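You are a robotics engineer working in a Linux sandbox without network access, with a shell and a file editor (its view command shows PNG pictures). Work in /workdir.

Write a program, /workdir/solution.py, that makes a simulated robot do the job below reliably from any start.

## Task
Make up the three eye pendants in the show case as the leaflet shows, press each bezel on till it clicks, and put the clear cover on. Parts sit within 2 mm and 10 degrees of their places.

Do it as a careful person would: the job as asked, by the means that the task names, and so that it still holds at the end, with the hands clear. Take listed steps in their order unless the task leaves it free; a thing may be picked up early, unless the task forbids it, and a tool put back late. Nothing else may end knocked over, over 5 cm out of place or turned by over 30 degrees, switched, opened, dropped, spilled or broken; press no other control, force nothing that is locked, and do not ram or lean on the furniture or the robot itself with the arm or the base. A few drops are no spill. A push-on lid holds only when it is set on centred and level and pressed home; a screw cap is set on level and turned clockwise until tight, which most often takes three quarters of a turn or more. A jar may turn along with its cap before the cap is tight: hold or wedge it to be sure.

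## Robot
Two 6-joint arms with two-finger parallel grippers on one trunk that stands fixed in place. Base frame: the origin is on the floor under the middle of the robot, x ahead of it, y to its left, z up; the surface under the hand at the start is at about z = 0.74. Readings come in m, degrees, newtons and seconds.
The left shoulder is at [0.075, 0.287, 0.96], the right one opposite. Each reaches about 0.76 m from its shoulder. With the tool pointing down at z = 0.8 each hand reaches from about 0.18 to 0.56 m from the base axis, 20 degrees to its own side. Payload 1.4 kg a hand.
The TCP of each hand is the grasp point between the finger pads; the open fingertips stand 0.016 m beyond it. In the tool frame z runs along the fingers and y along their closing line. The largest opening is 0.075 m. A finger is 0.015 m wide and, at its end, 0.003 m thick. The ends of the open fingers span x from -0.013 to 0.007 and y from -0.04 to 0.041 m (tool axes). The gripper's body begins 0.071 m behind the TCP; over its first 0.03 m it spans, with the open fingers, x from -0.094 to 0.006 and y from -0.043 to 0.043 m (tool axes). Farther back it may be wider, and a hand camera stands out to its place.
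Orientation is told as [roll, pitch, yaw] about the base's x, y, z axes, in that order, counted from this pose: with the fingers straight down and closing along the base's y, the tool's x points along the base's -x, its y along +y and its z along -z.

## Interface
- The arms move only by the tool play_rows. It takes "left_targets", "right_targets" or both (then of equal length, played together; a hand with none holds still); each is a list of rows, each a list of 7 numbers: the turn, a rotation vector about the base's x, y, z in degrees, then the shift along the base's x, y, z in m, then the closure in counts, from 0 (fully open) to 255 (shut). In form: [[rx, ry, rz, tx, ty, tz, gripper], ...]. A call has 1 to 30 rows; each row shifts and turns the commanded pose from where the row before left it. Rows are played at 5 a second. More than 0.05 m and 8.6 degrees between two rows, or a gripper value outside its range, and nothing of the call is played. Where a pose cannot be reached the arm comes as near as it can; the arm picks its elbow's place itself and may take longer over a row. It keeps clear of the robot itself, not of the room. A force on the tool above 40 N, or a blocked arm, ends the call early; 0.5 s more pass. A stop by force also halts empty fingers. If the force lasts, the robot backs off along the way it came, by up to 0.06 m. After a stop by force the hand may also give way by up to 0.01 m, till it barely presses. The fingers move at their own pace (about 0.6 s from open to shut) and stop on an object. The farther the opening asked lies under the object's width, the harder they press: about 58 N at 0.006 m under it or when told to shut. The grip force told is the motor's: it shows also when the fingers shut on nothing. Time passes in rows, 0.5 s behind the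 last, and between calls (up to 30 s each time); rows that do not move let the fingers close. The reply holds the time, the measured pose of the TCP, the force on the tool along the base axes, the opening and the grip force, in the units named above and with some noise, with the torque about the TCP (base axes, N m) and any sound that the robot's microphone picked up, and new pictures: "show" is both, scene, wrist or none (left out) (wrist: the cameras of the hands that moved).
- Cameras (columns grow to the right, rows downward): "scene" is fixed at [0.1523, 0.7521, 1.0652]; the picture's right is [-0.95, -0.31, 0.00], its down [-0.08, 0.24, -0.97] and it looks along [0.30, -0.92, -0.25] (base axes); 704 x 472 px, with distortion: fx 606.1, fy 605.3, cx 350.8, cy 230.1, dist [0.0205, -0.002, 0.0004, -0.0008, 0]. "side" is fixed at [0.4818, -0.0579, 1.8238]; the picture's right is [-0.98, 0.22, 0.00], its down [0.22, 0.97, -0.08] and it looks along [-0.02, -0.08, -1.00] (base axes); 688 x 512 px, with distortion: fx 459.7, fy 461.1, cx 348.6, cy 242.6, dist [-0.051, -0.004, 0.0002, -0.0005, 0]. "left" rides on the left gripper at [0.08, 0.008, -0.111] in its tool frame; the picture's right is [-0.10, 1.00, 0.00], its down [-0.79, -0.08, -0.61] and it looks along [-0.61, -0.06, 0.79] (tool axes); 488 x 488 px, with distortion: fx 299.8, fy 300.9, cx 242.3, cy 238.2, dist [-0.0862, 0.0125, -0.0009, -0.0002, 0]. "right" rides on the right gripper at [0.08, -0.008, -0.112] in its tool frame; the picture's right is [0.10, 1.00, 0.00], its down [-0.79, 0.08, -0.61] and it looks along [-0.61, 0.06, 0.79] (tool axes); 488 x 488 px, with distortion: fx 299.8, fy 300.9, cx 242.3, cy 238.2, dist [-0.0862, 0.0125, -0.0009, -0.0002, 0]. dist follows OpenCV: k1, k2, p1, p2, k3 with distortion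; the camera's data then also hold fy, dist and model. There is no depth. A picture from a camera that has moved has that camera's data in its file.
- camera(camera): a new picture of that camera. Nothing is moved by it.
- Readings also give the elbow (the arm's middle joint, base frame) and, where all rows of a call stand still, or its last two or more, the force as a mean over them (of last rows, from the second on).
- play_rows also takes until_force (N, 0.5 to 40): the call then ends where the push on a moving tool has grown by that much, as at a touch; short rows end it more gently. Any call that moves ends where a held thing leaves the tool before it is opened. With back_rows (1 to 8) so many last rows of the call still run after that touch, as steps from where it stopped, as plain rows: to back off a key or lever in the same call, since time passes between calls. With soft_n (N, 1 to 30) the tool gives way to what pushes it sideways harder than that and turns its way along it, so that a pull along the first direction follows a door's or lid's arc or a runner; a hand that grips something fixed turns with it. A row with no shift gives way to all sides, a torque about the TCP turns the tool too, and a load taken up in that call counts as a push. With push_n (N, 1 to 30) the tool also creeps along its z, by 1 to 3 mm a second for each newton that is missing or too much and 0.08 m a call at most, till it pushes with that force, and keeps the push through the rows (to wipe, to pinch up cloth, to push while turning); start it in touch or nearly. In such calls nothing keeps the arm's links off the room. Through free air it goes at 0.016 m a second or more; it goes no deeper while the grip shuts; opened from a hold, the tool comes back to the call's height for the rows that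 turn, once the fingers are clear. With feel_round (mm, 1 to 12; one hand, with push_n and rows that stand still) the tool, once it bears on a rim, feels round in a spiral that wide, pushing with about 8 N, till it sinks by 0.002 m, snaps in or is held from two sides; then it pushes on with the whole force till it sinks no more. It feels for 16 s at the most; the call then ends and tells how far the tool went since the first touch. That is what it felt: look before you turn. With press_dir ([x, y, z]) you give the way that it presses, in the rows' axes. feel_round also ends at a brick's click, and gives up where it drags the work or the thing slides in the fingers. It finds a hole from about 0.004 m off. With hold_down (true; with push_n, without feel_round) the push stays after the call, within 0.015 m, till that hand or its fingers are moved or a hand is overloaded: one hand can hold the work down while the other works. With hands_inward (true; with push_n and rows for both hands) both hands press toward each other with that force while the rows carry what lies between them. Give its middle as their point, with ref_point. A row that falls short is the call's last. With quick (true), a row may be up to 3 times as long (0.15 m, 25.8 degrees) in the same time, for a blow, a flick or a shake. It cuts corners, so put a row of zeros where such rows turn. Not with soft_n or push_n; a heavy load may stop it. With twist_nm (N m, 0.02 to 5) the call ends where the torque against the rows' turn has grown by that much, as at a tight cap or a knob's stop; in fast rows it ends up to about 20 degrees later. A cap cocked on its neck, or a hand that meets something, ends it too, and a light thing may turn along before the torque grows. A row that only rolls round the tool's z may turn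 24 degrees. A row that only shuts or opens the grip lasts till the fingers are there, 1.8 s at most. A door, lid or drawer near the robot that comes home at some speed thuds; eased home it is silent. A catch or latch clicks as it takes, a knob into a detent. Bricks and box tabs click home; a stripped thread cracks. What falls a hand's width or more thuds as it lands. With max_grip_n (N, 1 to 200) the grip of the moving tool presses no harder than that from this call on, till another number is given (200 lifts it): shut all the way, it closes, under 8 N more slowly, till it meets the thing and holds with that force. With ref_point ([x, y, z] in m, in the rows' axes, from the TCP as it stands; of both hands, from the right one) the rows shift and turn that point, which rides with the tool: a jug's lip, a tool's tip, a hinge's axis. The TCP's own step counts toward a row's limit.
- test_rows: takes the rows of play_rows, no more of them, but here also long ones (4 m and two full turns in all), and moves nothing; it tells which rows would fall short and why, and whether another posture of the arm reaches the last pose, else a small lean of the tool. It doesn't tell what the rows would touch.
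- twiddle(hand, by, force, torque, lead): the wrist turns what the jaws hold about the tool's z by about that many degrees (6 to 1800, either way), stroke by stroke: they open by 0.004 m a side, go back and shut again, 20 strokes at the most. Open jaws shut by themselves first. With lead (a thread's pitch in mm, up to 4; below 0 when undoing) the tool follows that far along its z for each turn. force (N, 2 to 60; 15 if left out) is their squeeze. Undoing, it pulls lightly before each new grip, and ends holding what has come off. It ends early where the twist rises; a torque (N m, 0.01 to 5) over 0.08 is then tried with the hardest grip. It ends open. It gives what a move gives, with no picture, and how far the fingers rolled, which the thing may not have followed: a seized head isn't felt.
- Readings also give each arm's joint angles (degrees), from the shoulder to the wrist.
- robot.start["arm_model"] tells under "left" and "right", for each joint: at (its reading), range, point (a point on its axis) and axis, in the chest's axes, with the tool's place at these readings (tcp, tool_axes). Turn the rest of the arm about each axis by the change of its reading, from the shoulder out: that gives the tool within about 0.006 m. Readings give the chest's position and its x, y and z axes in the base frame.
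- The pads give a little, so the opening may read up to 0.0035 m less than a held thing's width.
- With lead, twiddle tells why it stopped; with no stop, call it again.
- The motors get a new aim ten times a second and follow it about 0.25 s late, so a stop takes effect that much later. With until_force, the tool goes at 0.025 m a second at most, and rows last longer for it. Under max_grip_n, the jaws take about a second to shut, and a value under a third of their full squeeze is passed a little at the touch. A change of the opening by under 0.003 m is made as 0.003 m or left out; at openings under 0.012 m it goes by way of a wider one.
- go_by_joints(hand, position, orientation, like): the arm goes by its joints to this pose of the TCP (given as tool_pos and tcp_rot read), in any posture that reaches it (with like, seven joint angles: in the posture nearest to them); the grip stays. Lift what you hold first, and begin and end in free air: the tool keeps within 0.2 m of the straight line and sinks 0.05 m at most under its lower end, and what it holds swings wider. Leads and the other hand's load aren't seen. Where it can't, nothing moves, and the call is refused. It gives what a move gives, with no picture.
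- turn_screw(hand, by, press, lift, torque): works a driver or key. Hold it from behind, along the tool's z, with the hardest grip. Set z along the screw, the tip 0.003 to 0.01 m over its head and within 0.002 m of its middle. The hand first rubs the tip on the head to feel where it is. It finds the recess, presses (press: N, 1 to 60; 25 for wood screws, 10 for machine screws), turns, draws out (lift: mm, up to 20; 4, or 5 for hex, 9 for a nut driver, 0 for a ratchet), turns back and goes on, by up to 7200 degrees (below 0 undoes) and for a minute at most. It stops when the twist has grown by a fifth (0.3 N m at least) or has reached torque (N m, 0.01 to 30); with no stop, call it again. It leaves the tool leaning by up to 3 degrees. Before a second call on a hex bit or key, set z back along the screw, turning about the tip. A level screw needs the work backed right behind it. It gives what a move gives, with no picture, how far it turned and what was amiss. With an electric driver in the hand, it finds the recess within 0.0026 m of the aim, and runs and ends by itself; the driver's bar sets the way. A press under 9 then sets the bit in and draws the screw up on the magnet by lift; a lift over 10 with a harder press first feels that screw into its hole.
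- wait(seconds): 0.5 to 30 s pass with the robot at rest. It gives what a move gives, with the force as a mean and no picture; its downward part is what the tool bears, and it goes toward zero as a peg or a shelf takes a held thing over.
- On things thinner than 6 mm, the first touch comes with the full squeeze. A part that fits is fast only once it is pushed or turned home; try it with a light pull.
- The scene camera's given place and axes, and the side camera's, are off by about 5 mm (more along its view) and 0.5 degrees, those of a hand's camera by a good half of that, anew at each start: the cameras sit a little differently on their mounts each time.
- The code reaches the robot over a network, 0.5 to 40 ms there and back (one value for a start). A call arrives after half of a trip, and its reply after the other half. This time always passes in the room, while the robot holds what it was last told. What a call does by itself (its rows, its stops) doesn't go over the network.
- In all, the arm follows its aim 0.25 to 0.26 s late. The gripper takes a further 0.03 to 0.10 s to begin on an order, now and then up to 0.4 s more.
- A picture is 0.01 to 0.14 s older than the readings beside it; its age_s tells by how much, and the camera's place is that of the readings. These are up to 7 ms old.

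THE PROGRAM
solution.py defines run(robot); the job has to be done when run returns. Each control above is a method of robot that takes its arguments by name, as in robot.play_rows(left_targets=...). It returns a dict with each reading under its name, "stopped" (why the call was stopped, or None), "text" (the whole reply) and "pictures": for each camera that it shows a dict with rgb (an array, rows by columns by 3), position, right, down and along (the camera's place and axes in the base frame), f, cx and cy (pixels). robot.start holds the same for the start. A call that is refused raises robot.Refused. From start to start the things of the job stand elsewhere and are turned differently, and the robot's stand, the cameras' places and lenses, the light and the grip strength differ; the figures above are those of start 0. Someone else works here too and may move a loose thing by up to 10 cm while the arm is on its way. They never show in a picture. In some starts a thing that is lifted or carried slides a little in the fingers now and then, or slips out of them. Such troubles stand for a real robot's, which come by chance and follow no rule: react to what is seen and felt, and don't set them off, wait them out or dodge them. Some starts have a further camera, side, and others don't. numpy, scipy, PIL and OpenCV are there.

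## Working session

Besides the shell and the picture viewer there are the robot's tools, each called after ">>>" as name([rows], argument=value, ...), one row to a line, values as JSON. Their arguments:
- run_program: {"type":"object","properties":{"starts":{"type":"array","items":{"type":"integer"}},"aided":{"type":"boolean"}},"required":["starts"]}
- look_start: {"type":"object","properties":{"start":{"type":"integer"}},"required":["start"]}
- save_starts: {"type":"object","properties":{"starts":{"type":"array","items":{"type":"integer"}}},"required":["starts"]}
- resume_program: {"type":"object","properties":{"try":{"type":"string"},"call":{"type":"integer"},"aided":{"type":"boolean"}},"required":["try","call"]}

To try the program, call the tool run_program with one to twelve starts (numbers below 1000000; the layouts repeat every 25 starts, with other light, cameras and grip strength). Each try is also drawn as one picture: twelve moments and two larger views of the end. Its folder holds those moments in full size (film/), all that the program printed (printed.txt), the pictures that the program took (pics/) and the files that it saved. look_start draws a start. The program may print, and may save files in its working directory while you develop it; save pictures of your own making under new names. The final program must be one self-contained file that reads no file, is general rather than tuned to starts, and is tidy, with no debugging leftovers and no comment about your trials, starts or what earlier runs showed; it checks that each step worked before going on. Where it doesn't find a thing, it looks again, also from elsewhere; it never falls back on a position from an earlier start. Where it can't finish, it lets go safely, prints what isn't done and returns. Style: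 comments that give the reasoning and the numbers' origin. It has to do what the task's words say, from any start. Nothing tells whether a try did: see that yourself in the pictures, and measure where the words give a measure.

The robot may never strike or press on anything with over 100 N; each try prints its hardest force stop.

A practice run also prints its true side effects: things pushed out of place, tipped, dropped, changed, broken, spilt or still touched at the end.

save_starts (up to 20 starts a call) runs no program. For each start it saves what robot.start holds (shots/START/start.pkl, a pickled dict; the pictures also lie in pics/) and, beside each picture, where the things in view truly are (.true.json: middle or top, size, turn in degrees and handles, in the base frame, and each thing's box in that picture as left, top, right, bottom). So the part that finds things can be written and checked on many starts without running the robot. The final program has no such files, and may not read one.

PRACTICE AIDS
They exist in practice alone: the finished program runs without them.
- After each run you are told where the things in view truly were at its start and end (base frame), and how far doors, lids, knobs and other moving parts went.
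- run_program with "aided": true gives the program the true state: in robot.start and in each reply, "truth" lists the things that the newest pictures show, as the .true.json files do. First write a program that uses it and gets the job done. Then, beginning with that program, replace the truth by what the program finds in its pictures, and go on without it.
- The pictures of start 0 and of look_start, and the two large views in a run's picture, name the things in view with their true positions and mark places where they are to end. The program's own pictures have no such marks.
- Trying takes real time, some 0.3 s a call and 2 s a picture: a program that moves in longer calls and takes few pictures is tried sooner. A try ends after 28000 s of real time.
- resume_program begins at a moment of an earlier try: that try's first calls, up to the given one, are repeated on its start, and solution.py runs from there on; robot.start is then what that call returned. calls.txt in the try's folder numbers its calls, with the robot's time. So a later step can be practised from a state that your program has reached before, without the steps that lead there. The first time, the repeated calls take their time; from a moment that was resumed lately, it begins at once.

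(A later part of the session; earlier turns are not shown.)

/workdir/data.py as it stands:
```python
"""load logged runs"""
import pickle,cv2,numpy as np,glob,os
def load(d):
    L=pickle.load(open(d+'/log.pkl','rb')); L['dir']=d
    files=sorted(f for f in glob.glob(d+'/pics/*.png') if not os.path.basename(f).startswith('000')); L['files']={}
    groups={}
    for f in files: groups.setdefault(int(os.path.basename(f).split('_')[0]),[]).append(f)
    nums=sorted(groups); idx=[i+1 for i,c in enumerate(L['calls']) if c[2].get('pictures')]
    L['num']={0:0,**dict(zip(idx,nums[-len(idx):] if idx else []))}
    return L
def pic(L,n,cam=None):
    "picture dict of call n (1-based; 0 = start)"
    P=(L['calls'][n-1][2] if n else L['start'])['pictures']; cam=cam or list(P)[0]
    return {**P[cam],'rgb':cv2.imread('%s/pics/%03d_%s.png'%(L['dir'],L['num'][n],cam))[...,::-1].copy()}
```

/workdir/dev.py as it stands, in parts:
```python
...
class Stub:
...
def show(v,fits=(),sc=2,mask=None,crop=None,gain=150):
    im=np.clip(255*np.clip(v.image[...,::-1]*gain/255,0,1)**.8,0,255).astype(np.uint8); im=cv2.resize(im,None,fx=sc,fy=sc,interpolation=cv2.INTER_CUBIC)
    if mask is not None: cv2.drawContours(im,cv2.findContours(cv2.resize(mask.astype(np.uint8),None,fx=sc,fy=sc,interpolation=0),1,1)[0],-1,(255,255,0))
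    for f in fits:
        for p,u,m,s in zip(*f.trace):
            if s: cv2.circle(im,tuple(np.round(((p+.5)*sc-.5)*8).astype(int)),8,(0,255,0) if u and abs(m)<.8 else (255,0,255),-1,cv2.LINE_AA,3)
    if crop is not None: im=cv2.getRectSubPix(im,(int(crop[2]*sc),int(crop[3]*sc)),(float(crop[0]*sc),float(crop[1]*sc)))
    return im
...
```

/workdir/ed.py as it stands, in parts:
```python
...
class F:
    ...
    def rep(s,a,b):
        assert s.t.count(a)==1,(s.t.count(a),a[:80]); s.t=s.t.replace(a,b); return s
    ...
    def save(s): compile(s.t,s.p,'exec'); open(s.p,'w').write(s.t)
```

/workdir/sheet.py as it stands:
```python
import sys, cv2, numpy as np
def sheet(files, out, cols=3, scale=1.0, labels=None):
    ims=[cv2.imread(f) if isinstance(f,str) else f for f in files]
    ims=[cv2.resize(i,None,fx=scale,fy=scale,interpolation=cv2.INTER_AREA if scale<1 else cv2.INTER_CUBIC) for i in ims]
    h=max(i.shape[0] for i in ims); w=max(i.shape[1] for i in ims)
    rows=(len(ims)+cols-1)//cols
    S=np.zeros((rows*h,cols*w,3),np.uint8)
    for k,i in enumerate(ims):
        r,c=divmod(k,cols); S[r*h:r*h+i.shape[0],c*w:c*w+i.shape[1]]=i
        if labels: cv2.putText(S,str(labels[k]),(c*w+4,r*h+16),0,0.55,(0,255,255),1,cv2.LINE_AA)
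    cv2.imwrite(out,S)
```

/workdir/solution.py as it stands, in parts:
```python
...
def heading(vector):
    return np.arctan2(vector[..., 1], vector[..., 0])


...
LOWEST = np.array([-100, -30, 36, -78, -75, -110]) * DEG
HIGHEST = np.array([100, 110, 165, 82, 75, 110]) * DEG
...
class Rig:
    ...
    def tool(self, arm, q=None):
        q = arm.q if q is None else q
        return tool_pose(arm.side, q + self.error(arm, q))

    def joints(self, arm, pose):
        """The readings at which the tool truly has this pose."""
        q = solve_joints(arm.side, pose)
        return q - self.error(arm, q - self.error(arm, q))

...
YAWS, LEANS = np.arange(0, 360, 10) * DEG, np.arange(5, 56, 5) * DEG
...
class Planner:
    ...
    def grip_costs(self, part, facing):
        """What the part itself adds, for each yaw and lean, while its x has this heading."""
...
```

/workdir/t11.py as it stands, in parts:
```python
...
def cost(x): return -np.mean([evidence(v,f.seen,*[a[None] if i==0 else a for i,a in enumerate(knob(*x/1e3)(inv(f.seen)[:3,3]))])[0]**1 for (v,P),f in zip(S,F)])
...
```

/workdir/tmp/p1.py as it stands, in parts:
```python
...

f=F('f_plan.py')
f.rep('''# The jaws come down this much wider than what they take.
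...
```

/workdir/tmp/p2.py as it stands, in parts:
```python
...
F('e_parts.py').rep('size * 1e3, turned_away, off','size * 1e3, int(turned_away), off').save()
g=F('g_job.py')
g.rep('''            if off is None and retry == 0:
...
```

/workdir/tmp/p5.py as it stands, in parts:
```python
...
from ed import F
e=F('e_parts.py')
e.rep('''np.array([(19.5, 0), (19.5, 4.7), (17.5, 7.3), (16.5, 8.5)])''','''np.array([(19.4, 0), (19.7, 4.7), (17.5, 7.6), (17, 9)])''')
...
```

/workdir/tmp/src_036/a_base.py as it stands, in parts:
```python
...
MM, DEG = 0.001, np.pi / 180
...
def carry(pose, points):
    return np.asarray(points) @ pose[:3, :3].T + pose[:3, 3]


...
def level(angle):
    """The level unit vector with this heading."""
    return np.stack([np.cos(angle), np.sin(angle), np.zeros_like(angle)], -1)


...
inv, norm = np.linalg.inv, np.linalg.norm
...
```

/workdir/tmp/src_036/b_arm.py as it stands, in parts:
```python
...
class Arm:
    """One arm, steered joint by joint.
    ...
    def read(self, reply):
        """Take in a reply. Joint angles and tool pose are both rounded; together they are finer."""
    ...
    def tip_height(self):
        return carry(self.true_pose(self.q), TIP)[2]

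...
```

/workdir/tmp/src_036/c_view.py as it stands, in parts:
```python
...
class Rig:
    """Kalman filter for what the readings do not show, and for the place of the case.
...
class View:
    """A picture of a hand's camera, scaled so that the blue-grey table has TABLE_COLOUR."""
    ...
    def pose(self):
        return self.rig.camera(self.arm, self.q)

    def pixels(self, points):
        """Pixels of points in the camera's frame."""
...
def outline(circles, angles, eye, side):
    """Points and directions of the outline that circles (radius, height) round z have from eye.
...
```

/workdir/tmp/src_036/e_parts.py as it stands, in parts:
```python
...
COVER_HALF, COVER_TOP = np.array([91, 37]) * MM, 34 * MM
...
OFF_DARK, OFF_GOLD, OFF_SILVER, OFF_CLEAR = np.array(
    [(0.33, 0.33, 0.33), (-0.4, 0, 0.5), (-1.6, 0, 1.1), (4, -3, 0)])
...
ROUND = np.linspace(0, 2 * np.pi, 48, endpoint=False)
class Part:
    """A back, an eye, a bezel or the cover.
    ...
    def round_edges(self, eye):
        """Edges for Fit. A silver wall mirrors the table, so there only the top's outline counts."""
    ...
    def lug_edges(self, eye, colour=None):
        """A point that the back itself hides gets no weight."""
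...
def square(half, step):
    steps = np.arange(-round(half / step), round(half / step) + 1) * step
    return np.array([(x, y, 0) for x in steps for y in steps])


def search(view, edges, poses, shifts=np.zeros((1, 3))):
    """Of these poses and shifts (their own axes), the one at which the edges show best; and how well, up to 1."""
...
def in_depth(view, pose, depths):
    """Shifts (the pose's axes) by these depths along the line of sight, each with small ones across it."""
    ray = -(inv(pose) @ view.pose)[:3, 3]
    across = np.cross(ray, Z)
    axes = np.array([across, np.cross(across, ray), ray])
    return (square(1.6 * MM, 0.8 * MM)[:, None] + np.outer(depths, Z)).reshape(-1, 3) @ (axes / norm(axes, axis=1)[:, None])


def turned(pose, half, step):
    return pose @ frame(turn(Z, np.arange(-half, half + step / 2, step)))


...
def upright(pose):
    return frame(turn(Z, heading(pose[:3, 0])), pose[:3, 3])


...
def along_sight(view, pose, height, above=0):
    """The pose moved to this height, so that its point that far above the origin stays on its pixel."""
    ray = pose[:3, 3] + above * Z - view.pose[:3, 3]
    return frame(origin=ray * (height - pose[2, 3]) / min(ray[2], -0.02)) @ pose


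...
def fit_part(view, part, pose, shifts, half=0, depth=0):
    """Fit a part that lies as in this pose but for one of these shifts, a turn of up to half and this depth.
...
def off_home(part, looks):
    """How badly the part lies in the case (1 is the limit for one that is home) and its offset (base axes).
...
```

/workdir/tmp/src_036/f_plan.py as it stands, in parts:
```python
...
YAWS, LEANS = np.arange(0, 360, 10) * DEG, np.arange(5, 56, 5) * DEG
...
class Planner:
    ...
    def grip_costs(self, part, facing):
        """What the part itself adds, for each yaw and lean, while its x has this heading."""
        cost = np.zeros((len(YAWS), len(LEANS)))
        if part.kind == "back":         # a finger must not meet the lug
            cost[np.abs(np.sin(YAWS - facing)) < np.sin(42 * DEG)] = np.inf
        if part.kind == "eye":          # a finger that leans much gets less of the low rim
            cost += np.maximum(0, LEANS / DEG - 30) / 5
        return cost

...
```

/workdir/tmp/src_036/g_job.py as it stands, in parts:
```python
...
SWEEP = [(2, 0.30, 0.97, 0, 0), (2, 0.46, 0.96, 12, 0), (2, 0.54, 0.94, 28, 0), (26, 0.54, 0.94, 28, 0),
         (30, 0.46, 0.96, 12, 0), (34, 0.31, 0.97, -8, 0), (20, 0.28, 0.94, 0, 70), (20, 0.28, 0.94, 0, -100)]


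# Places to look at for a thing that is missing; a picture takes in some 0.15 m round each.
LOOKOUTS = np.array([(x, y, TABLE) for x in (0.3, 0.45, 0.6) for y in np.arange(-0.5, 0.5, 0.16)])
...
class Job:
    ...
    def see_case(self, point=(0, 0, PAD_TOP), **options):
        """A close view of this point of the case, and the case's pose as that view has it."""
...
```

View /workdir/tmp/s.png

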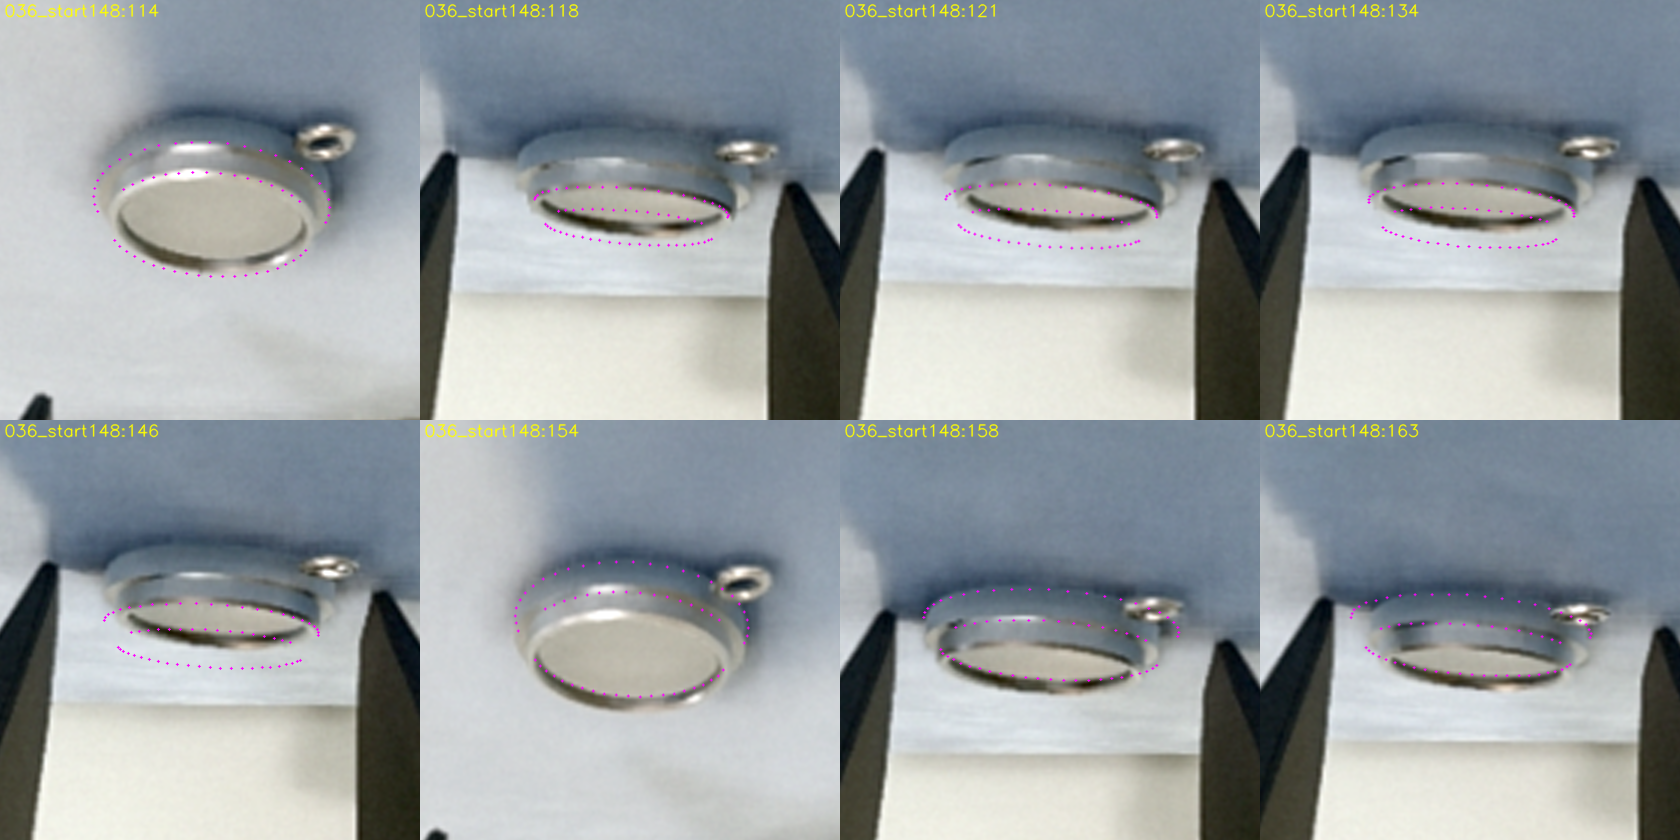

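```bash
cd /workdir && grep -l "silver.pkl" *.py; cat t80.py; ls -la tmp/silver.pkl
```

```text
t79.py
t80.py
t81.py
t82.py
from dev import *
S=pickle.load(open('tmp/silver.pkl','rb')); rows=[]; ims=[]; lab=[]
def mk(o):
    robot=Stub(o['L']); arms={n:Arm(robot,n) for n in('left','right')}; rig=Rig(robot,arms.values()); rig.state=o['state']; a=arms[o['arm']]; a.read(o['reply']); return View(rig,a,o['pic']),a
for o in S:
    v,a=mk(o); p=Part(o['part'].split()[1],'silver'); pose=upright(o['prev']); above=a.tip_height()-pose[2,3]; low=above<.02
    if low and abs(above)<8*MM: pose=along_sight(v,pose,pose[2,3]+above,p.waist)
    R=[]
    for mode in (0,1):
        q=Part(p.kind,'silver')
        if mode:
            base=q.round_edges
            def e(eye,base=base):
                a_,b_,c_=base(eye); return a_,b_,0*c_
            q.round_edges=e
        R.append(fit_part(v,q,pose,square(.009 if low else .02,1.2*MM),depth=10*MM))
    px=[v.pixels(carry(inv(v.pose)@f.pose,p.waist*Z)) for f in R]; dist=norm(R[0].seen[:3,3])
    dd=norm(px[0]-px[1])/300*dist*1e3; rows.append((p.kind=='back',R[0].share,R[1].share,dd,norm((R[0].pose-R[1].pose)[:3,3])*1e3))
    if dd>1.6 and len(ims)<24:
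        im=show(v,sc=2)
        for f,c in zip(R,((255,0,255),(0,255,0))):
            seen=inv(v.pose)@f.pose
            for q in v.pixels(carry(seen,p.round_edges(inv(seen)[:3,3])[0])): cv2.circle(im,tuple(np.round((q+.5)*2-.5).astype(int)),1,c,-1)
        ims.append(cv2.getRectSubPix(im,(260,230),(float(px[0][0]*2),float(px[0][1]*2)))); lab.append('%s %.2f %.2f'%(o['id'],R[0].share,R[1].share))
r=np.array(rows)
for k in(0,1): print(k,np.percentile(r[r[:,0]==k][:,1:],[2,10,50,90,98],axis=0).T)
print((r[:,3]>1.6).sum()); sheet(ims,'tmp/s.png',6,1,lab)
-rw-r--r-- 1 agent agent 149646708 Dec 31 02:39 tmp/silver.pkl
```

```bash
cd /workdir && cat t79.py; sed -i 's/02\[[0-9-]*\]/0[23]/' t79.py; grep -n glob t79.py
```

```text
"silver tracks: round vs plain edges"
from dev import *
out=[]
for d in sorted(sum([glob.glob('runs/'+r+'*') for r in sys.argv[1].split(',')],[])):
    L=load(d); N=L['notes']; robot=Stub(L); arms={n:Arm(robot,n) for n in('left','right')}; rig=Rig(robot,arms.values()); prev={}
    for n,a,k in N:
        if 'rig' in k: state=k['rig']
        if k.get('stage')=='track' and 'silver' in k['part'] and k['part'] in prev:
            r=L['calls'][n-1][2]; c=list(r['pictures'])[0]; arms[c].read(L['calls'][n-2][2]); rig.state=state.copy()
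            out.append(dict(id=d[5:8]+d[14:]+':%d'%n,L={'start':L['start']},arm=c,reply=L['calls'][n-2][2],pic=pic(L,n,c),state=state,prev=prev[k['part']],pose=k['pose'],share=a[1],part=k['part'],truth=r.get('truth')))
        if 'pose' in k and 'part' in k and not (k.get('stage')=='track' and a[1]<.5): prev[k['part']]=k['pose']
pickle.dump(out,open('tmp/silver.pkl','wb')); print(len(out),np.percentile([o['share'] for o in out],[2,5,10,25,50]))
4:for d in sorted(sum([glob.glob('runs/'+r+'*') for r in sys.argv[1].split(',')],[])):
```

```bash
cd /workdir && python t79.py 028,029,032,036 && cat > t86.py <<'E'
from dev import *
S=[o for o in pickle.load(open('tmp/silver.pkl','rb')) if 'back' in o['part']]; rows=[]; ims=[]; lab=[]
def mk(o):
    robot=Stub(o['L']); arms={n:Arm(robot,n) for n in('left','right')}; rig=Rig(robot,arms.values()); rig.state=o['state']; a=arms[o['arm']]; a.read(o['reply']); return View(rig,a,o['pic']),a
def variant(lug,floor,outer=1):
    q=Part('back','silver'); base=q.round_edges
    def e(eye):
        P=[base(eye)]*outer+[q.lug_edges(eye)]*lug
        if floor:
            A=ROUND[::2]; P+=[(*outline(np.array([(15.6,9),(15.3,7.2)])*MM,A,eye,-1),np.zeros((len(A),3)))]*floor
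        return [np.vstack(c) for c in zip(*P)]
    q.round_edges=e; return q
V=[variant(0,0),variant(1,0),variant(2,0),variant(1,1),variant(2,1),variant(2,2)]
for o in S:
    v,a=mk(o); p=Part('back','silver'); pose=upright(o['prev']); above=a.tip_height()-pose[2,3]; low=above<.02
    if low and abs(above)<8*MM: pose=along_sight(v,pose,pose[2,3]+above,p.waist)
    R=[]
    for q in V:
        ps,_=search(v,q.round_edges,[pose],square(.009 if low else .02,1.2*MM))
        ps,_=search(v,q.round_edges,[ps],in_depth(v,ps,np.linspace(-.01,.01,9)))
        R.append(fit_part(v,p,ps,np.zeros((1,3))))
    t=min([t for t in o['truth'] if 'back' in t['name']],key=lambda t:norm(np.array(t['centre'])-pose[:3,3])); tp=np.array(t['centre'])-4.5*MM*level(t['yaw']*DEG+np.pi/2)
    px=np.array([v.pixels(carry(inv(v.pose)@f.pose,p.waist*Z)) for f in R]); dist=norm(R[0].seen[:3,3]); dd=norm(px-np.median(px,0),axis=1)/300*dist*1e3
    rows.append([(f.share,f.lug,norm((f.pose[:3,3]-tp)[:2])*1e3,d,(f.pose[2,3]-R[0].pose[2,3])*1e3) for f,d in zip(R,dd)])
    if dd.max()>1.6 and len(ims)<24:
        im=show(v,sc=2)
        for f,c in zip([R[0],R[2],R[4]],((255,0,255),(0,255,0),(0,0,255))):
            seen=inv(v.pose)@f.pose
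            for q in v.pixels(carry(seen,p.round_edges(inv(seen)[:3,3])[0][::2])): cv2.circle(im,tuple(np.round((q+.5)*2-.5).astype(int)),1,c,-1)
        ims.append(cv2.getRectSubPix(im,(260,200),(float(px[4][0]*2),float(px[4][1]*2)))); lab.append('%s %.2f %.2f %.2f'%(o['id'],R[0].share,R[2].share,R[4].share))
r=np.array(rows); print(len(r))
for k in range(len(V)): print(k,'share',np.percentile(r[:,k,0],[2,10,50]),'lug',r[:,k,1].mean().round(3),'err',np.percentile(r[:,k,2],[50,90,97]),'>12:',(r[:,k,2]>12).sum(),'odd',(r[:,k,3]>1.6).sum(),'dz',np.percentile(r[:,k,4],[10,50,90]))
sheet(ims,'tmp/s.png',6,1,lab)
E
python t86.py
```

```text
314 [0.46 0.55 0.59 0.67 0.79]
204
0 share [0.45 0.59 0.83] lug 0.593 err [10.2  20.86 24.33] >12: 91 odd 23 dz [0. 0. 0.]
1 share [0.41 0.56 0.84] lug 0.632 err [ 9.81 20.81 23.95] >12: 87 odd 10 dz [-0.42  0.    0.79]
2 share [0.42 0.56 0.83] lug 0.658 err [ 9.43 20.34 23.55] >12: 80 odd 6 dz [-0.46  0.    1.36]
3 share [0.43 0.57 0.83] lug 0.646 err [ 9.35 20.98 24.05] >12: 83 odd 4 dz [-0.41  0.    1.61]
4 share [0.41 0.56 0.84] lug 0.668 err [ 9.34 20.86 23.54] >12: 82 odd 6 dz [-0.46  0.    1.57]
5 share [0.4  0.54 0.85] lug 0.674 err [ 9.03 20.56 23.54] >12: 77 odd 9 dz [-0.46  0.    1.88]
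```

View /workdir/tmp/s.png

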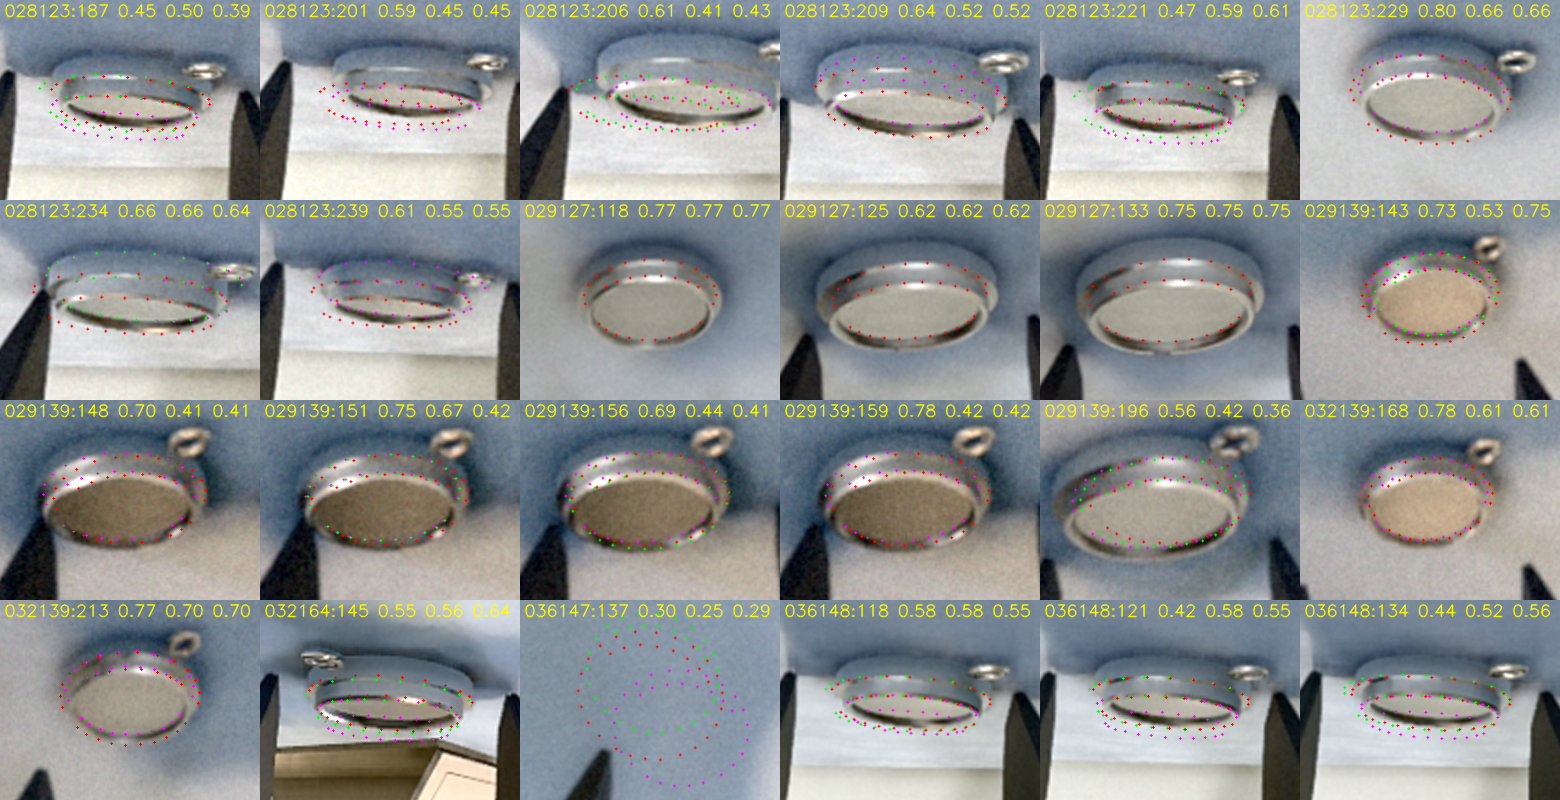

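```bash
cd /workdir && cat > t87.py <<'E'
"pick outcomes by lean and part"
import glob,pickle,sys,collections
R=collections.defaultdict(lambda:[0,0]); W=collections.defaultdict(list)
for d in sorted(sum([glob.glob('runs/'+r+'*') for r in sys.argv[1].split(',')],[])):
    N=pickle.load(open(d+'/log.pkl','rb'))['notes']; cur=None
    for n,a,k in N:
        if not a: continue
        if a[0]=='  move': cur=((a[1] if 'silver' in a[1] else a[1].split()[-1])+'*'*bool(a[7]),min(max(30,round(a[4])),50)); R[cur][0]+=1
        elif a[0]=='   stretch': cur=('stretch',0); R[cur][0]+=1
        elif a[0]=='TROUBLE' and cur: R[cur][1]+=1; W[cur].append(d[5:8]+d[14:]); cur=None
        elif a[0] in('fit_in','lay_flat','   still'): cur=None
for p in sorted({k[0] for k in R}): print(p.ljust(14),'  '.join('%d: %d/%d'%(k[1],R[k][1],R[k][0]) for k in sorted(R) if k[0]==p))
print({k:sorted(set(v)) for k,v in W.items() if k[1]>=40 or k[0]=='stretch'})
E
python t87.py 028,029,032,036
```

```text
back           30: 5/97  35: 0/12  40: 0/6
bezel          30: 0/61  35: 1/11  40: 2/13  45: 0/5
cover          30: 3/43  35: 1/12  40: 0/7  50: 1/2
eye            30: 3/116  35: 2/16  40: 1/8  45: 0/2
eye*           30: 6/34  45: 0/1
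silver back    30: 5/62  35: 2/9  40: 0/4  45: 9/10
silver bezel   30: 4/32  35: 0/3  40: 0/8  45: 0/3
stretch        0: 0/16
{('silver back', 45): ['028123', '032164', '036148'], ('cover', 50): ['029128'], ('bezel', 40): ['029139', '032164'], ('eye', 40): ['032164']}
```

```bash
cd /workdir && python - <<'E'
from ed import F
F('f_plan.py').rep('''        if part.kind == "eye":          # a finger''','''        if part.name == "silver back":  # seen at a flat angle it mirrors the table, and its outline is lost
            cost[:, LEANS > 42 * DEG] = np.inf
        if part.kind == "eye":          # a finger''').save()
F('g_job.py').rep('''(20, 0.28, 0.94, 0, -100)]


# Places''','''(20, 0.28, 0.94, 0, -100)]
# Places''').save()
E
python build.py final && wc -l solution.py && awk 'length>120{print FNR": "length": "$0}' solution.py; python -m pyflakes solution.py 2>&1 | head; grep -n "dbg\|DBG\|truth" solution.py; cat ed.py
```

```text
2060 solution.py
853: 121:     return np.vstack([points + COVER_TOP * Z, foot[shown]]), np.vstack([lines, lines[shown]]), np.outer(signs, OFF_CLEAR)
884: 124:     return (square(1.6 * MM, 0.8 * MM)[:, None] + np.outer(depths, Z)).reshape(-1, 3) @ (axes / norm(axes, axis=1)[:, None])
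1122: 121:     inside, anywhere = [max(search(view, edges, turned(case @ part.home, half * DEG, DEG), square(0.7 * MM, 0.7 * MM))[1]
1740: 121:         if norm((self.rig.tool(self.arm, np.clip(self.rig.joints(self.arm, goal), LOWEST, HIGHEST)) - goal)[:3, 3]) > MM:
1771: 122:         slid, _ = search(view, edges, [pose], np.outer(np.arange(0, 8.1, 0.5) * MM, (tool[:3, 2] - Z) / 2 @ pose[:3, :3]))
1842: 123:         own = self.planner.grip_costs(part, heading(part.pose[:3, 0])) + (level(YAWS + np.pi / 2) @ off / MM)[:, None] ** 2
1957: 125:             badness, off = off_home(part, [self.see_case(carry(part.home, part.height * Z), swing=swing * DEG, lean=10 * DEG)
python3.13: No module named pyflakes
"tiny edit helper"
class F:
    def __init__(s,name): s.p='/workdir/src/'+name; s.t=open(s.p).read()
    def rep(s,a,b):
        assert s.t.count(a)==1,(s.t.count(a),a[:80]); s.t=s.t.replace(a,b); return s
    def between(s,a,b,new):
        "replace from the start of a up to (not incl.) b; b None = end"
        assert s.t.count(a)==1,(s.t.count(a),a[:80]); i=s.t.index(a); j=len(s.t) if b is None else s.t.index(b,i+1); s.t=s.t[:i]+new+s.t[j:]; return s
    def save(s): compile(s.t,s.p,'exec'); open(s.p,'w').write(s.t)
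```

```bash
cd /workdir && cat t61.py; ls runs | grep -E '^0(2[4-9]|3[2-9])' | sed 's/.*start//' | awk '{print $1%25}' | sort -n | uniq | tr '\n' ' '
```

```text
"rectified leaflets from hand pictures"
from dev import *
ims=[];lab=[]
for d in sys.argv[1:]:
    L,rig,views=replay(d); t=[t for c in L['calls'] for t in c[2].get('truth',[]) if t['name']=='leaflet'][0]
    R=turn(Z,t['yaw']*DEG); c=np.array(t['centre']); up=R@np.array([0,.155,.265]); up/=norm(up); right=R@X
    plane=frame(np.array([-up,right,np.cross(-up,right)]).T,c); acc=0; W=0; best=[]
    for v in views:
        if v.n<50: continue
        px=v.from_above(plane,(32,44),.01); sh=v.shows(px).mean()
        dist=norm(v.pose[:3,3]-c); best.append((sh**2/dist,v.n,v,v.from_above(plane,(460,620),.0007)))
        best=sorted(best,key=lambda b:-b[0])[:1]
    _,n,v,px=best[0]; im=v.sample(px)[...,::-1]; ims.append(np.uint8(255*np.clip(im/np.percentile(im,97),0,1)**.9)); lab.append(d[-8:]+':%d'%n)
sheet(ims,'tmp/s.png',2,1.4,lab)
0 1 2 3 4 5 6 7 8 9 10 11 12 13 14 15 16 17 18 19 20 21 22 23 24 
```

```bash
cd /workdir && python - <<'E' > tmp/layouts.txt
import glob
best={}
for d in sorted(glob.glob('runs/02[4589]*')+glob.glob('runs/03[26]*')): best[int(d.split('start')[1])%25]=d
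print(*[best[k] for k in range(25)])
E
sed -e "s/^    L,rig,views=replay(d); t=\(.*\)\[0\]$/    L,rig,views=replay(d); t=\1\n    if not t: print('no leaflet in',d); continue\n    t=t[0]/" -e "s/sheet(ims,'tmp\/s.png',2,1.4,lab)/pickle.dump((ims,lab),open('tmp\/leaf%s.pkl'%sys.argv[1][5:],'wb'))/" t61.py > t88.py; rm -f tmp/leaf*.pkl; cat tmp/layouts.txt | xargs -P 2 -n 13 python t88.py; python - <<'E'
import glob,pickle
from sheet import sheet
ims=[];lab=[]
for f in sorted(glob.glob('tmp/leaf*.pkl')): a,b=pickle.load(open(f,'rb')); ims+=a; lab+=b
sheet(ims,'tmp/s.png',5,.6,lab); print(len(ims))
E
```

```text
25
```

View /workdir/tmp/s.png

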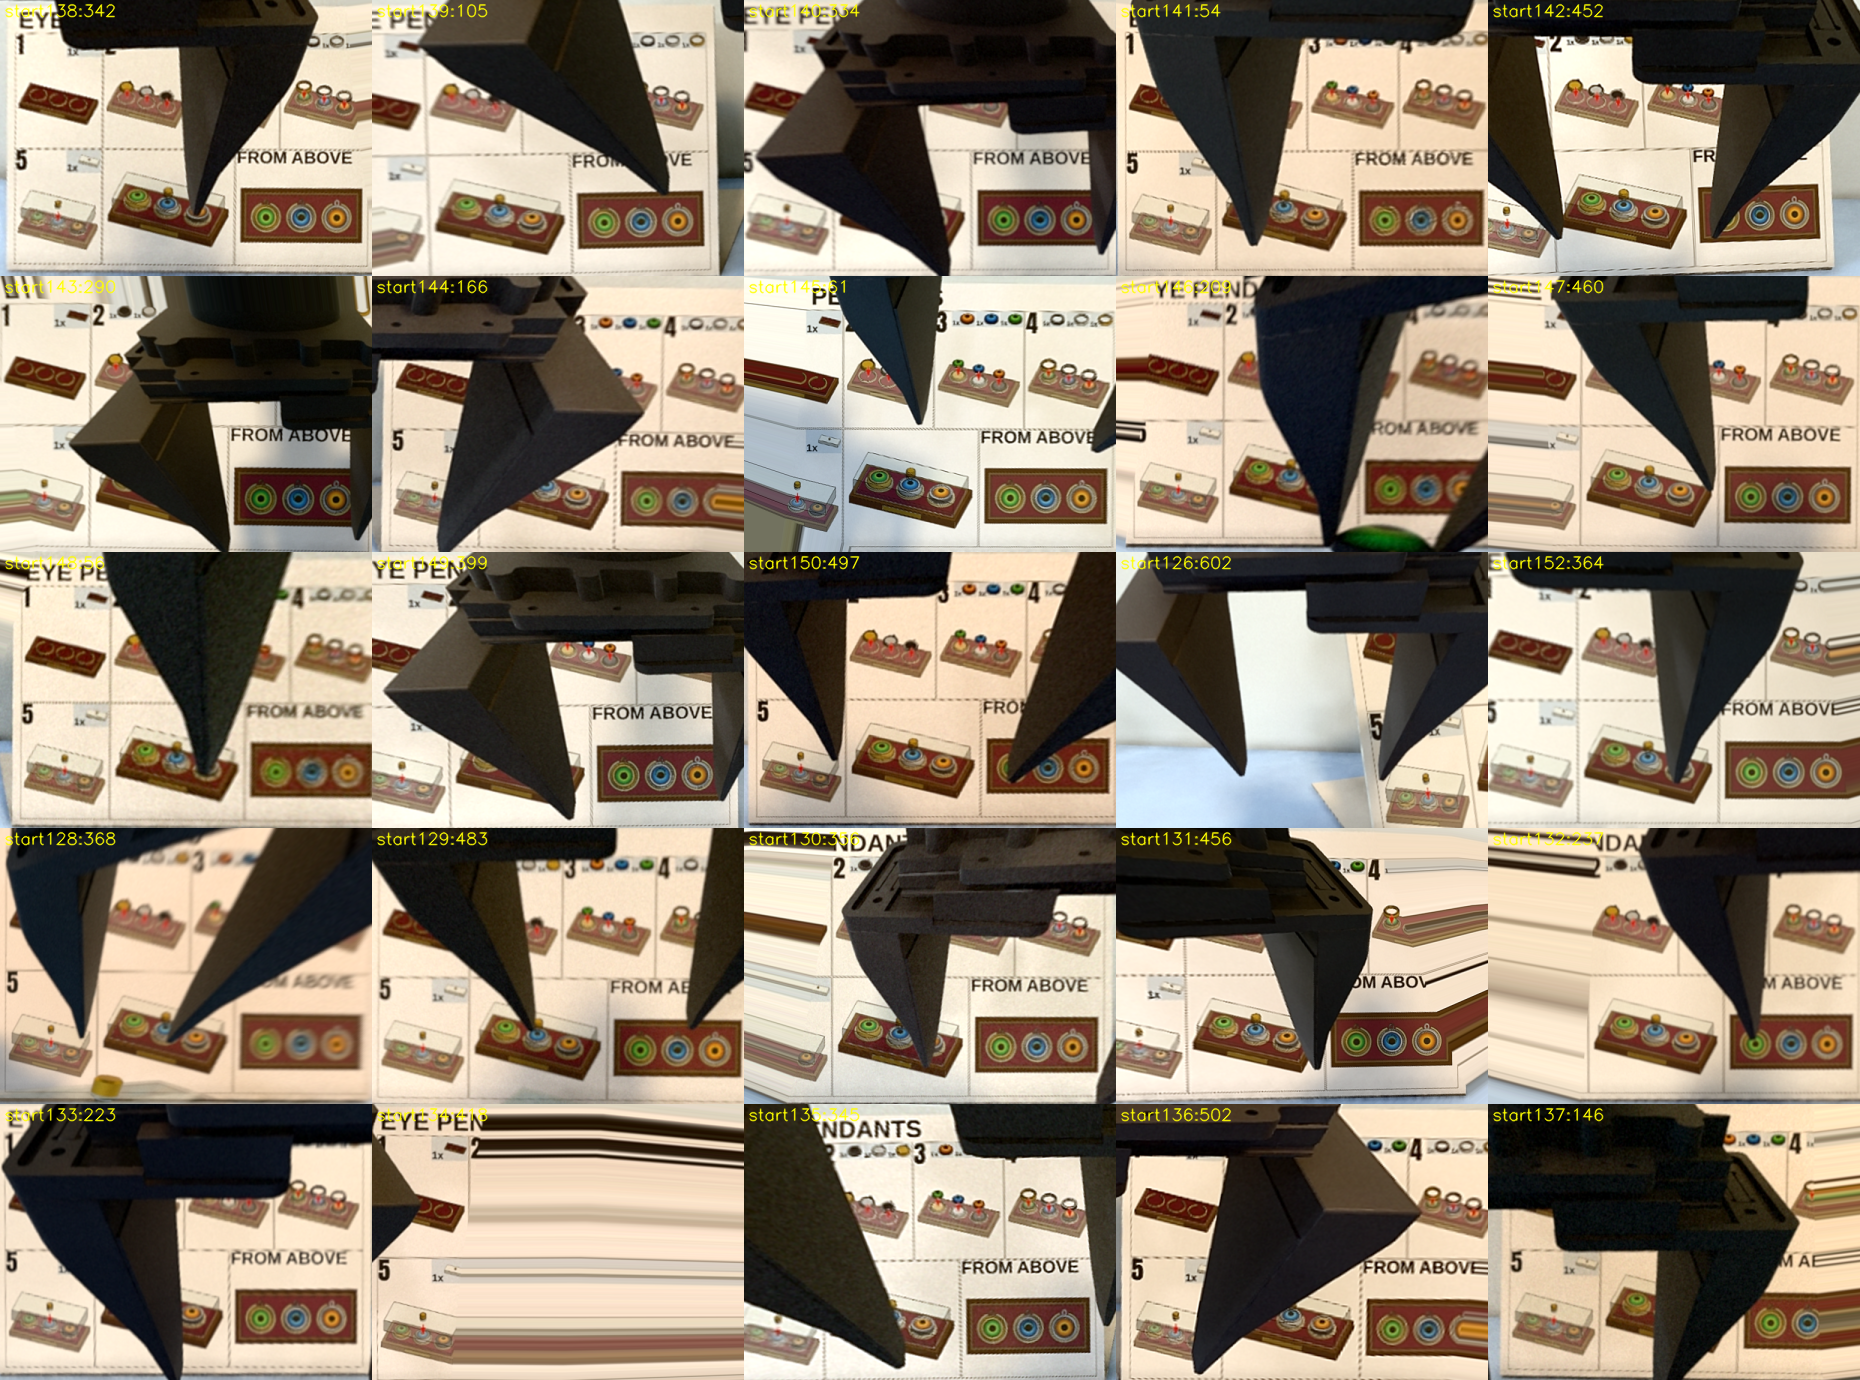

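```bash
cd /workdir && python - <<'E'
import glob,pickle,numpy as np,cv2
from sheet import sheet
D={}
for f in sorted(glob.glob('tmp/leaf*.pkl')): a,b=pickle.load(open(f,'rb')); D.update({l[5:8]:i for l,i in zip(b,a)})
ims=[D['135'][50:230,440:620],D['145'][50:230,440:620],D['138'][50:230,440:620],D['145'][280:460,180:360],D['131'][280:460,170:350],D['149'][280:460,390:570]]
sheet(ims,'tmp/s.png',3,3,['']*6)
E
```

```text
(no output)
```

View /workdir/tmp/s.png

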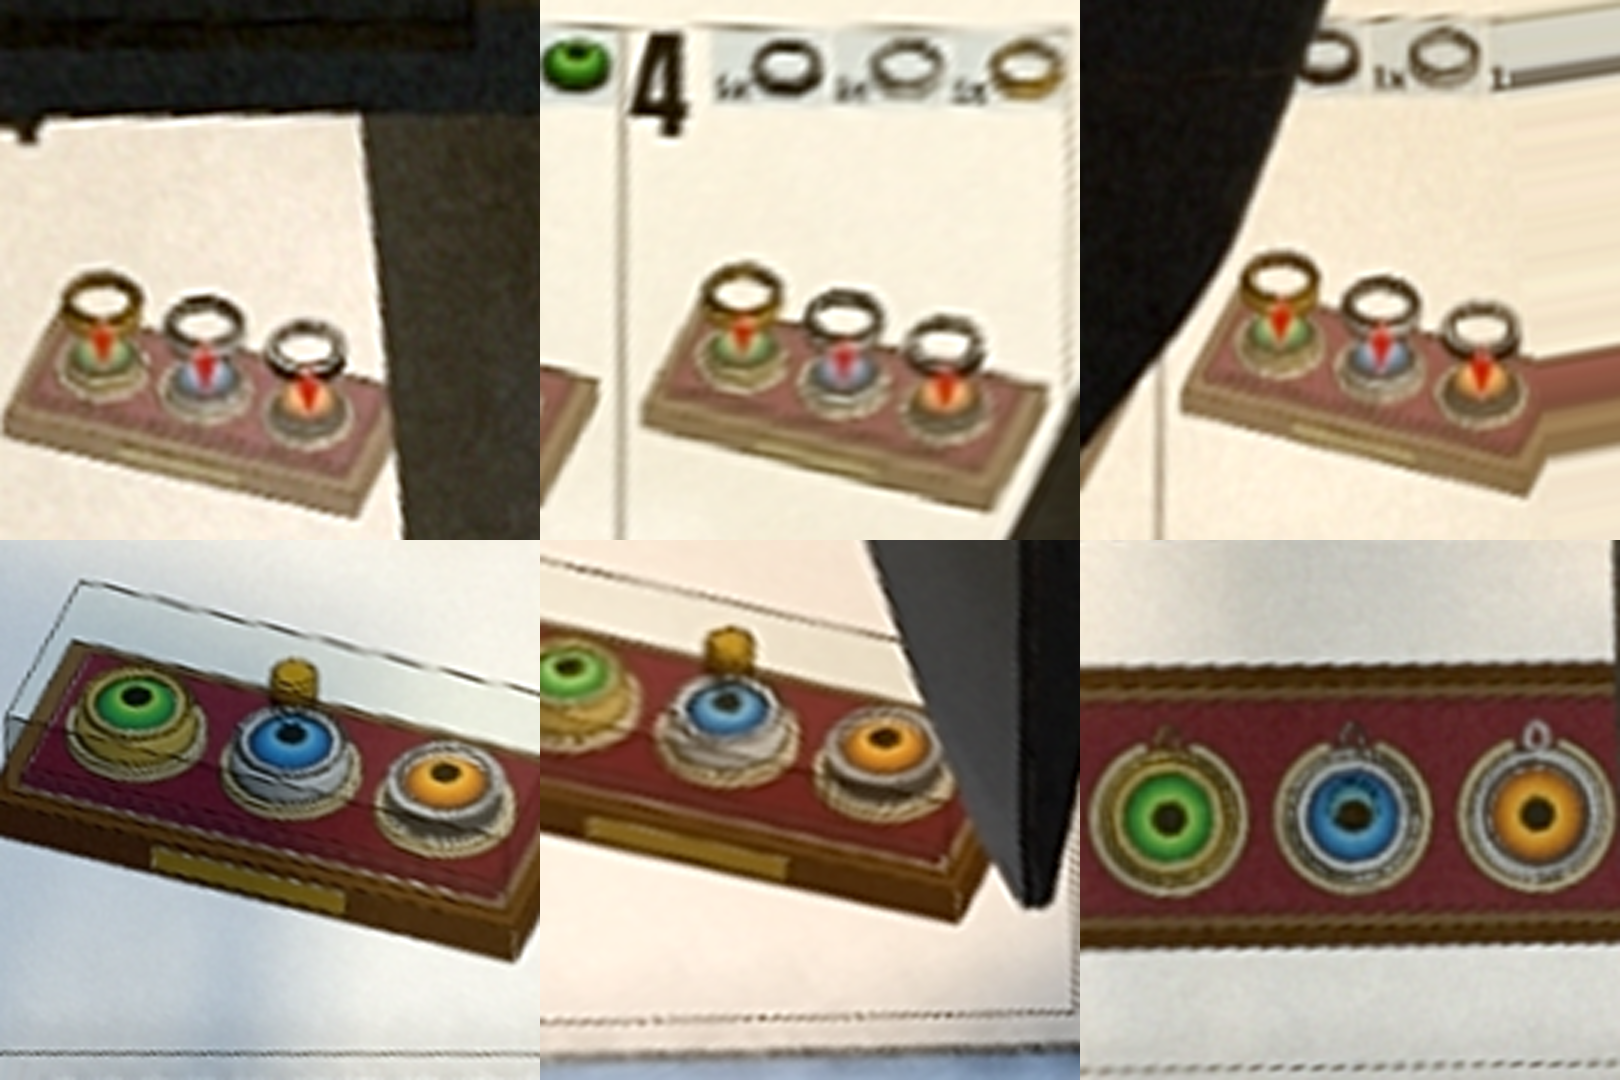

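```bash
cd /workdir && python - <<'E'
from ed import F
F('e_parts.py').rep('''    return np.vstack([points + COVER_TOP * Z, foot[shown]]), np.vstack([lines, lines[shown]]), np.outer(signs, OFF_CLEAR)
''','''    points, lines = np.vstack([points + COVER_TOP * Z, foot[shown]]), np.vstack([lines, lines[shown]])
    return points, lines, np.outer(signs, OFF_CLEAR)
''').rep('''    return (square(1.6 * MM, 0.8 * MM)[:, None] + np.outer(depths, Z)).reshape(-1, 3) @ (axes / norm(axes, axis=1)[:, None])
''','''    shifts = square(1.6 * MM, 0.8 * MM)[:, None] + np.outer(depths, Z)
    return shifts.reshape(-1, 3) @ (axes / norm(axes, axis=1)[:, None])
''').rep('''    inside, anywhere = [max(search(view, edges, turned(case @ part.home, half * DEG, DEG), square(0.7 * MM, 0.7 * MM))[1]
''','''    shifts = square(0.7 * MM, 0.7 * MM)
    inside, anywhere = [max(search(view, edges, turned(case @ part.home, half * DEG, DEG), shifts)[1]
''').save()
F('g_job.py').rep('''        if norm((self.rig.tool(self.arm, np.clip(self.rig.joints(self.arm, goal), LOWEST, HIGHEST)) - goal)[:3, 3]) > MM:
''','''        reached = self.rig.tool(self.arm, np.clip(self.rig.joints(self.arm, goal), LOWEST, HIGHEST))
        if norm((reached - goal)[:3, 3]) > MM:
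''').rep('''        slid, _ = search(view, edges, [pose], np.outer(np.arange(0, 8.1, 0.5) * MM, (tool[:3, 2] - Z) / 2 @ pose[:3, :3]))
''','''        way = (tool[:3, 2] - Z) / 2 @ pose[:3, :3]
        slid, _ = search(view, edges, [pose], np.outer(np.arange(0, 8.1, 0.5) * MM, way))
''').rep('''        own = self.planner.grip_costs(part, heading(part.pose[:3, 0])) + (level(YAWS + np.pi / 2) @ off / MM)[:, None] ** 2
''','''        # The jaws close across the offset, where the part is level.
        own = (self.planner.grip_costs(part, heading(part.pose[:3, 0]))
               + (level(YAWS + np.pi / 2) @ off / MM)[:, None] ** 2)
''').rep('''            badness, off = off_home(part, [self.see_case(carry(part.home, part.height * Z), swing=swing * DEG, lean=10 * DEG)
                                           for swing in np.array([-50, 50]) + (0, 20, -20)[retry % 3]])
''','''            looks = [self.see_case(carry(part.home, part.height * Z), swing=swing * DEG, lean=10 * DEG)
                     for swing in np.array([-50, 50]) + (0, 20, -20)[retry % 3]]
            badness, off = off_home(part, looks)
''').save()
E
python build.py final; grep -nE "#|\"\"\"" solution.py | grep -iE "seen|measured|from |some |was |were |usual|trial|start|run|found|fit(ted|ting)" | cut -c1-150
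```

```text
15:    """A step did not come off; the message says what was seen or felt."""
19:    """A thing was looked for from all round, in vain."""
74:# Link lengths and ranges are those of robot.start["arm_model"].
137:# Torque for a radian between aim and joint, from pressing the fingertips on the table.
148:        # A finger is a wedge: 10 mm by 3 mm at its end, and wider on the side away from the camera.
177:        self.sag = np.zeros(6)      # middle of the friction band, learnt from each move's end
248:        """A path straight up from a posture till all of the hand is above the floor."""
337:    # Sizes of these errors, from fitting them to some hundred pictures of the case.
361:        """How far each joint truly is from its reading."""
392:        """Start afresh on the case, at about this pose."""
410:        """How far a measurement lies from what is expected, in standard deviations."""
430:        """Covariance that the joints' play gives to a pose seen from the hand, in that pose's axes."""
458:        # Colour limits lie round the colours measured in many lights.
472:        # Against the case, gold has to be told from brass and black from dark red, but all grey is silver.
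496:        """A mask's value at these pixels, from 0 to 1; 0 where the picture does not show them."""
547:    """A model's edges fitted to a view, starting from a pose (base frame) with this covariance.
590:    """Points and directions of the outline that circles (radius, height) round z have from eye.
642:# Measured in pictures: a wooden base, a red pad on it, and on that three brass rings with a gap.
673:            # The pad hides the base's far edges from a low eye; the base's foot is lost in its shadow.
695:    """A fit of the case with at least this share of its edges found, starting from this pose, or None."""
722:    """Fit the case where it is thought to be, else anywhere in the view, and learn from that."""
737:# Profiles as circles (radius, height), measured in close pictures. The cover's is that of its knob.
755:# Weights of red, green and blue for something that rises from a thing of this kind to the table.
758:# The same from a back or bezel to the red pad.
784:        self.vague = False          # it was seen at too flat an angle to tell how it is turned
786:        self.misfit = False         # it has come out again since the part beneath was looked at
787:        self.presses = 0            # how often it was pressed in vain since it was put in
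902:    """Whether the view looks down on this pose enough to tell a lug's heading within some 3 degrees."""
914:    """The pose as seen, but as far from the camera as the given pose: a touch tells that better than apparent size."""
921:# Seen from above (radii): the middle of a part, the band that has its colour, and a band beside it.
1026:    """Fit the whole cover, whose knob is known from this pose, and its heading to within half."""
1057:    """Take the part's pose, and whether it is perched, from a close view. False if it is something else."""
1080:    """How far a back is seen to reach over its ring on one side, or None if it is not there."""
1087:    # Gold differs little from brass, so the three colours are taken from this very picture.
1104:    """How far the floor of a silver back is seen from its place, or None if it is not there.
1131:    """How far the part's top is seen from its place, or None if it is not there."""
1134:    # A back and its ring alone pass for some 40 % of a bezel's edges.
1180:    # The limits for the camera, the wrist and the elbow are where test_rows finds the trunk too near.
1200:    """A posture that shows the point clear of the fingers, from close by and about this swing and lean."""
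1222:        self.bare = np.zeros(self.SHAPE, bool)      # where bare table has been seen
1296:        """The best (arm, yaw, lean) to touch a part in the case. Changing from the busy arm costs a little."""
1311:        if part.name == "silver back":  # seen at a flat angle it mirrors the table, and its outline is lost
1360:            # Where no second move would do, a third may; it has most choice from the table's middle.
1418:# The leaflet: with the rings' gaps away from the reader, from left to right.
1423:# How far off a part may land: well within what was seen to slip into place once it is let go.
1425:# Postures (bearing, reach, height, lean, swing) from which one hand camera sees its half of the table.
1429:# Places to look at for a thing that is missing; a picture takes in some 0.15 m round each.
1451:        self.snaps = 0              # how many had been heard when the last part was picked up
1476:        """Pictures of the whole table, each time from somewhere else."""
1514:        """Learn the arms' errors from their fingertips and from the case, and find the parts."""
1523:            # The first look is from high up, as the arm may be centimetres off till then.
1531:        # The first map was drawn with the errors still in it.
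1577:        """True if the part is where it was thought to be. Else its pose is where it showed instead, or None."""
1598:        """How far these points of the tool are from where they are in the goal pose (base axes)."""
1621:                # So small a turn would be lost in the friction, unless the joints take a run at it.
1749:        """Go to this height over a goal in the case, and give the goal as a picture from there has it.
1774:        # One picture cannot tell a slide straight down from one along the fingers; half way suits both.
1845:        """Lift a part that lies badly out of the case, and put it on the table for a fresh start."""
1891:        # Up to 0.61 m from its shoulder a hand has to lean by 35 degrees at the most.
1899:        # 3 N keep the fingertips from riding up over the ring, and then the case slides at some 6 N.
1910:        """One move of a part that has just been looked at. True if it was let go over its seat."""
1943:                # It was let go over its seat and shows nowhere else, so the jaws feel for it there.
1960:        """See that a part which was let go over its seat lies right. False if it has to be put in anew."""
1970:                continue        # a doubtful case gets a look from other sides first
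2001:            # A share away from the shoulder takes load off the wrist, whose motors are the softest.
```

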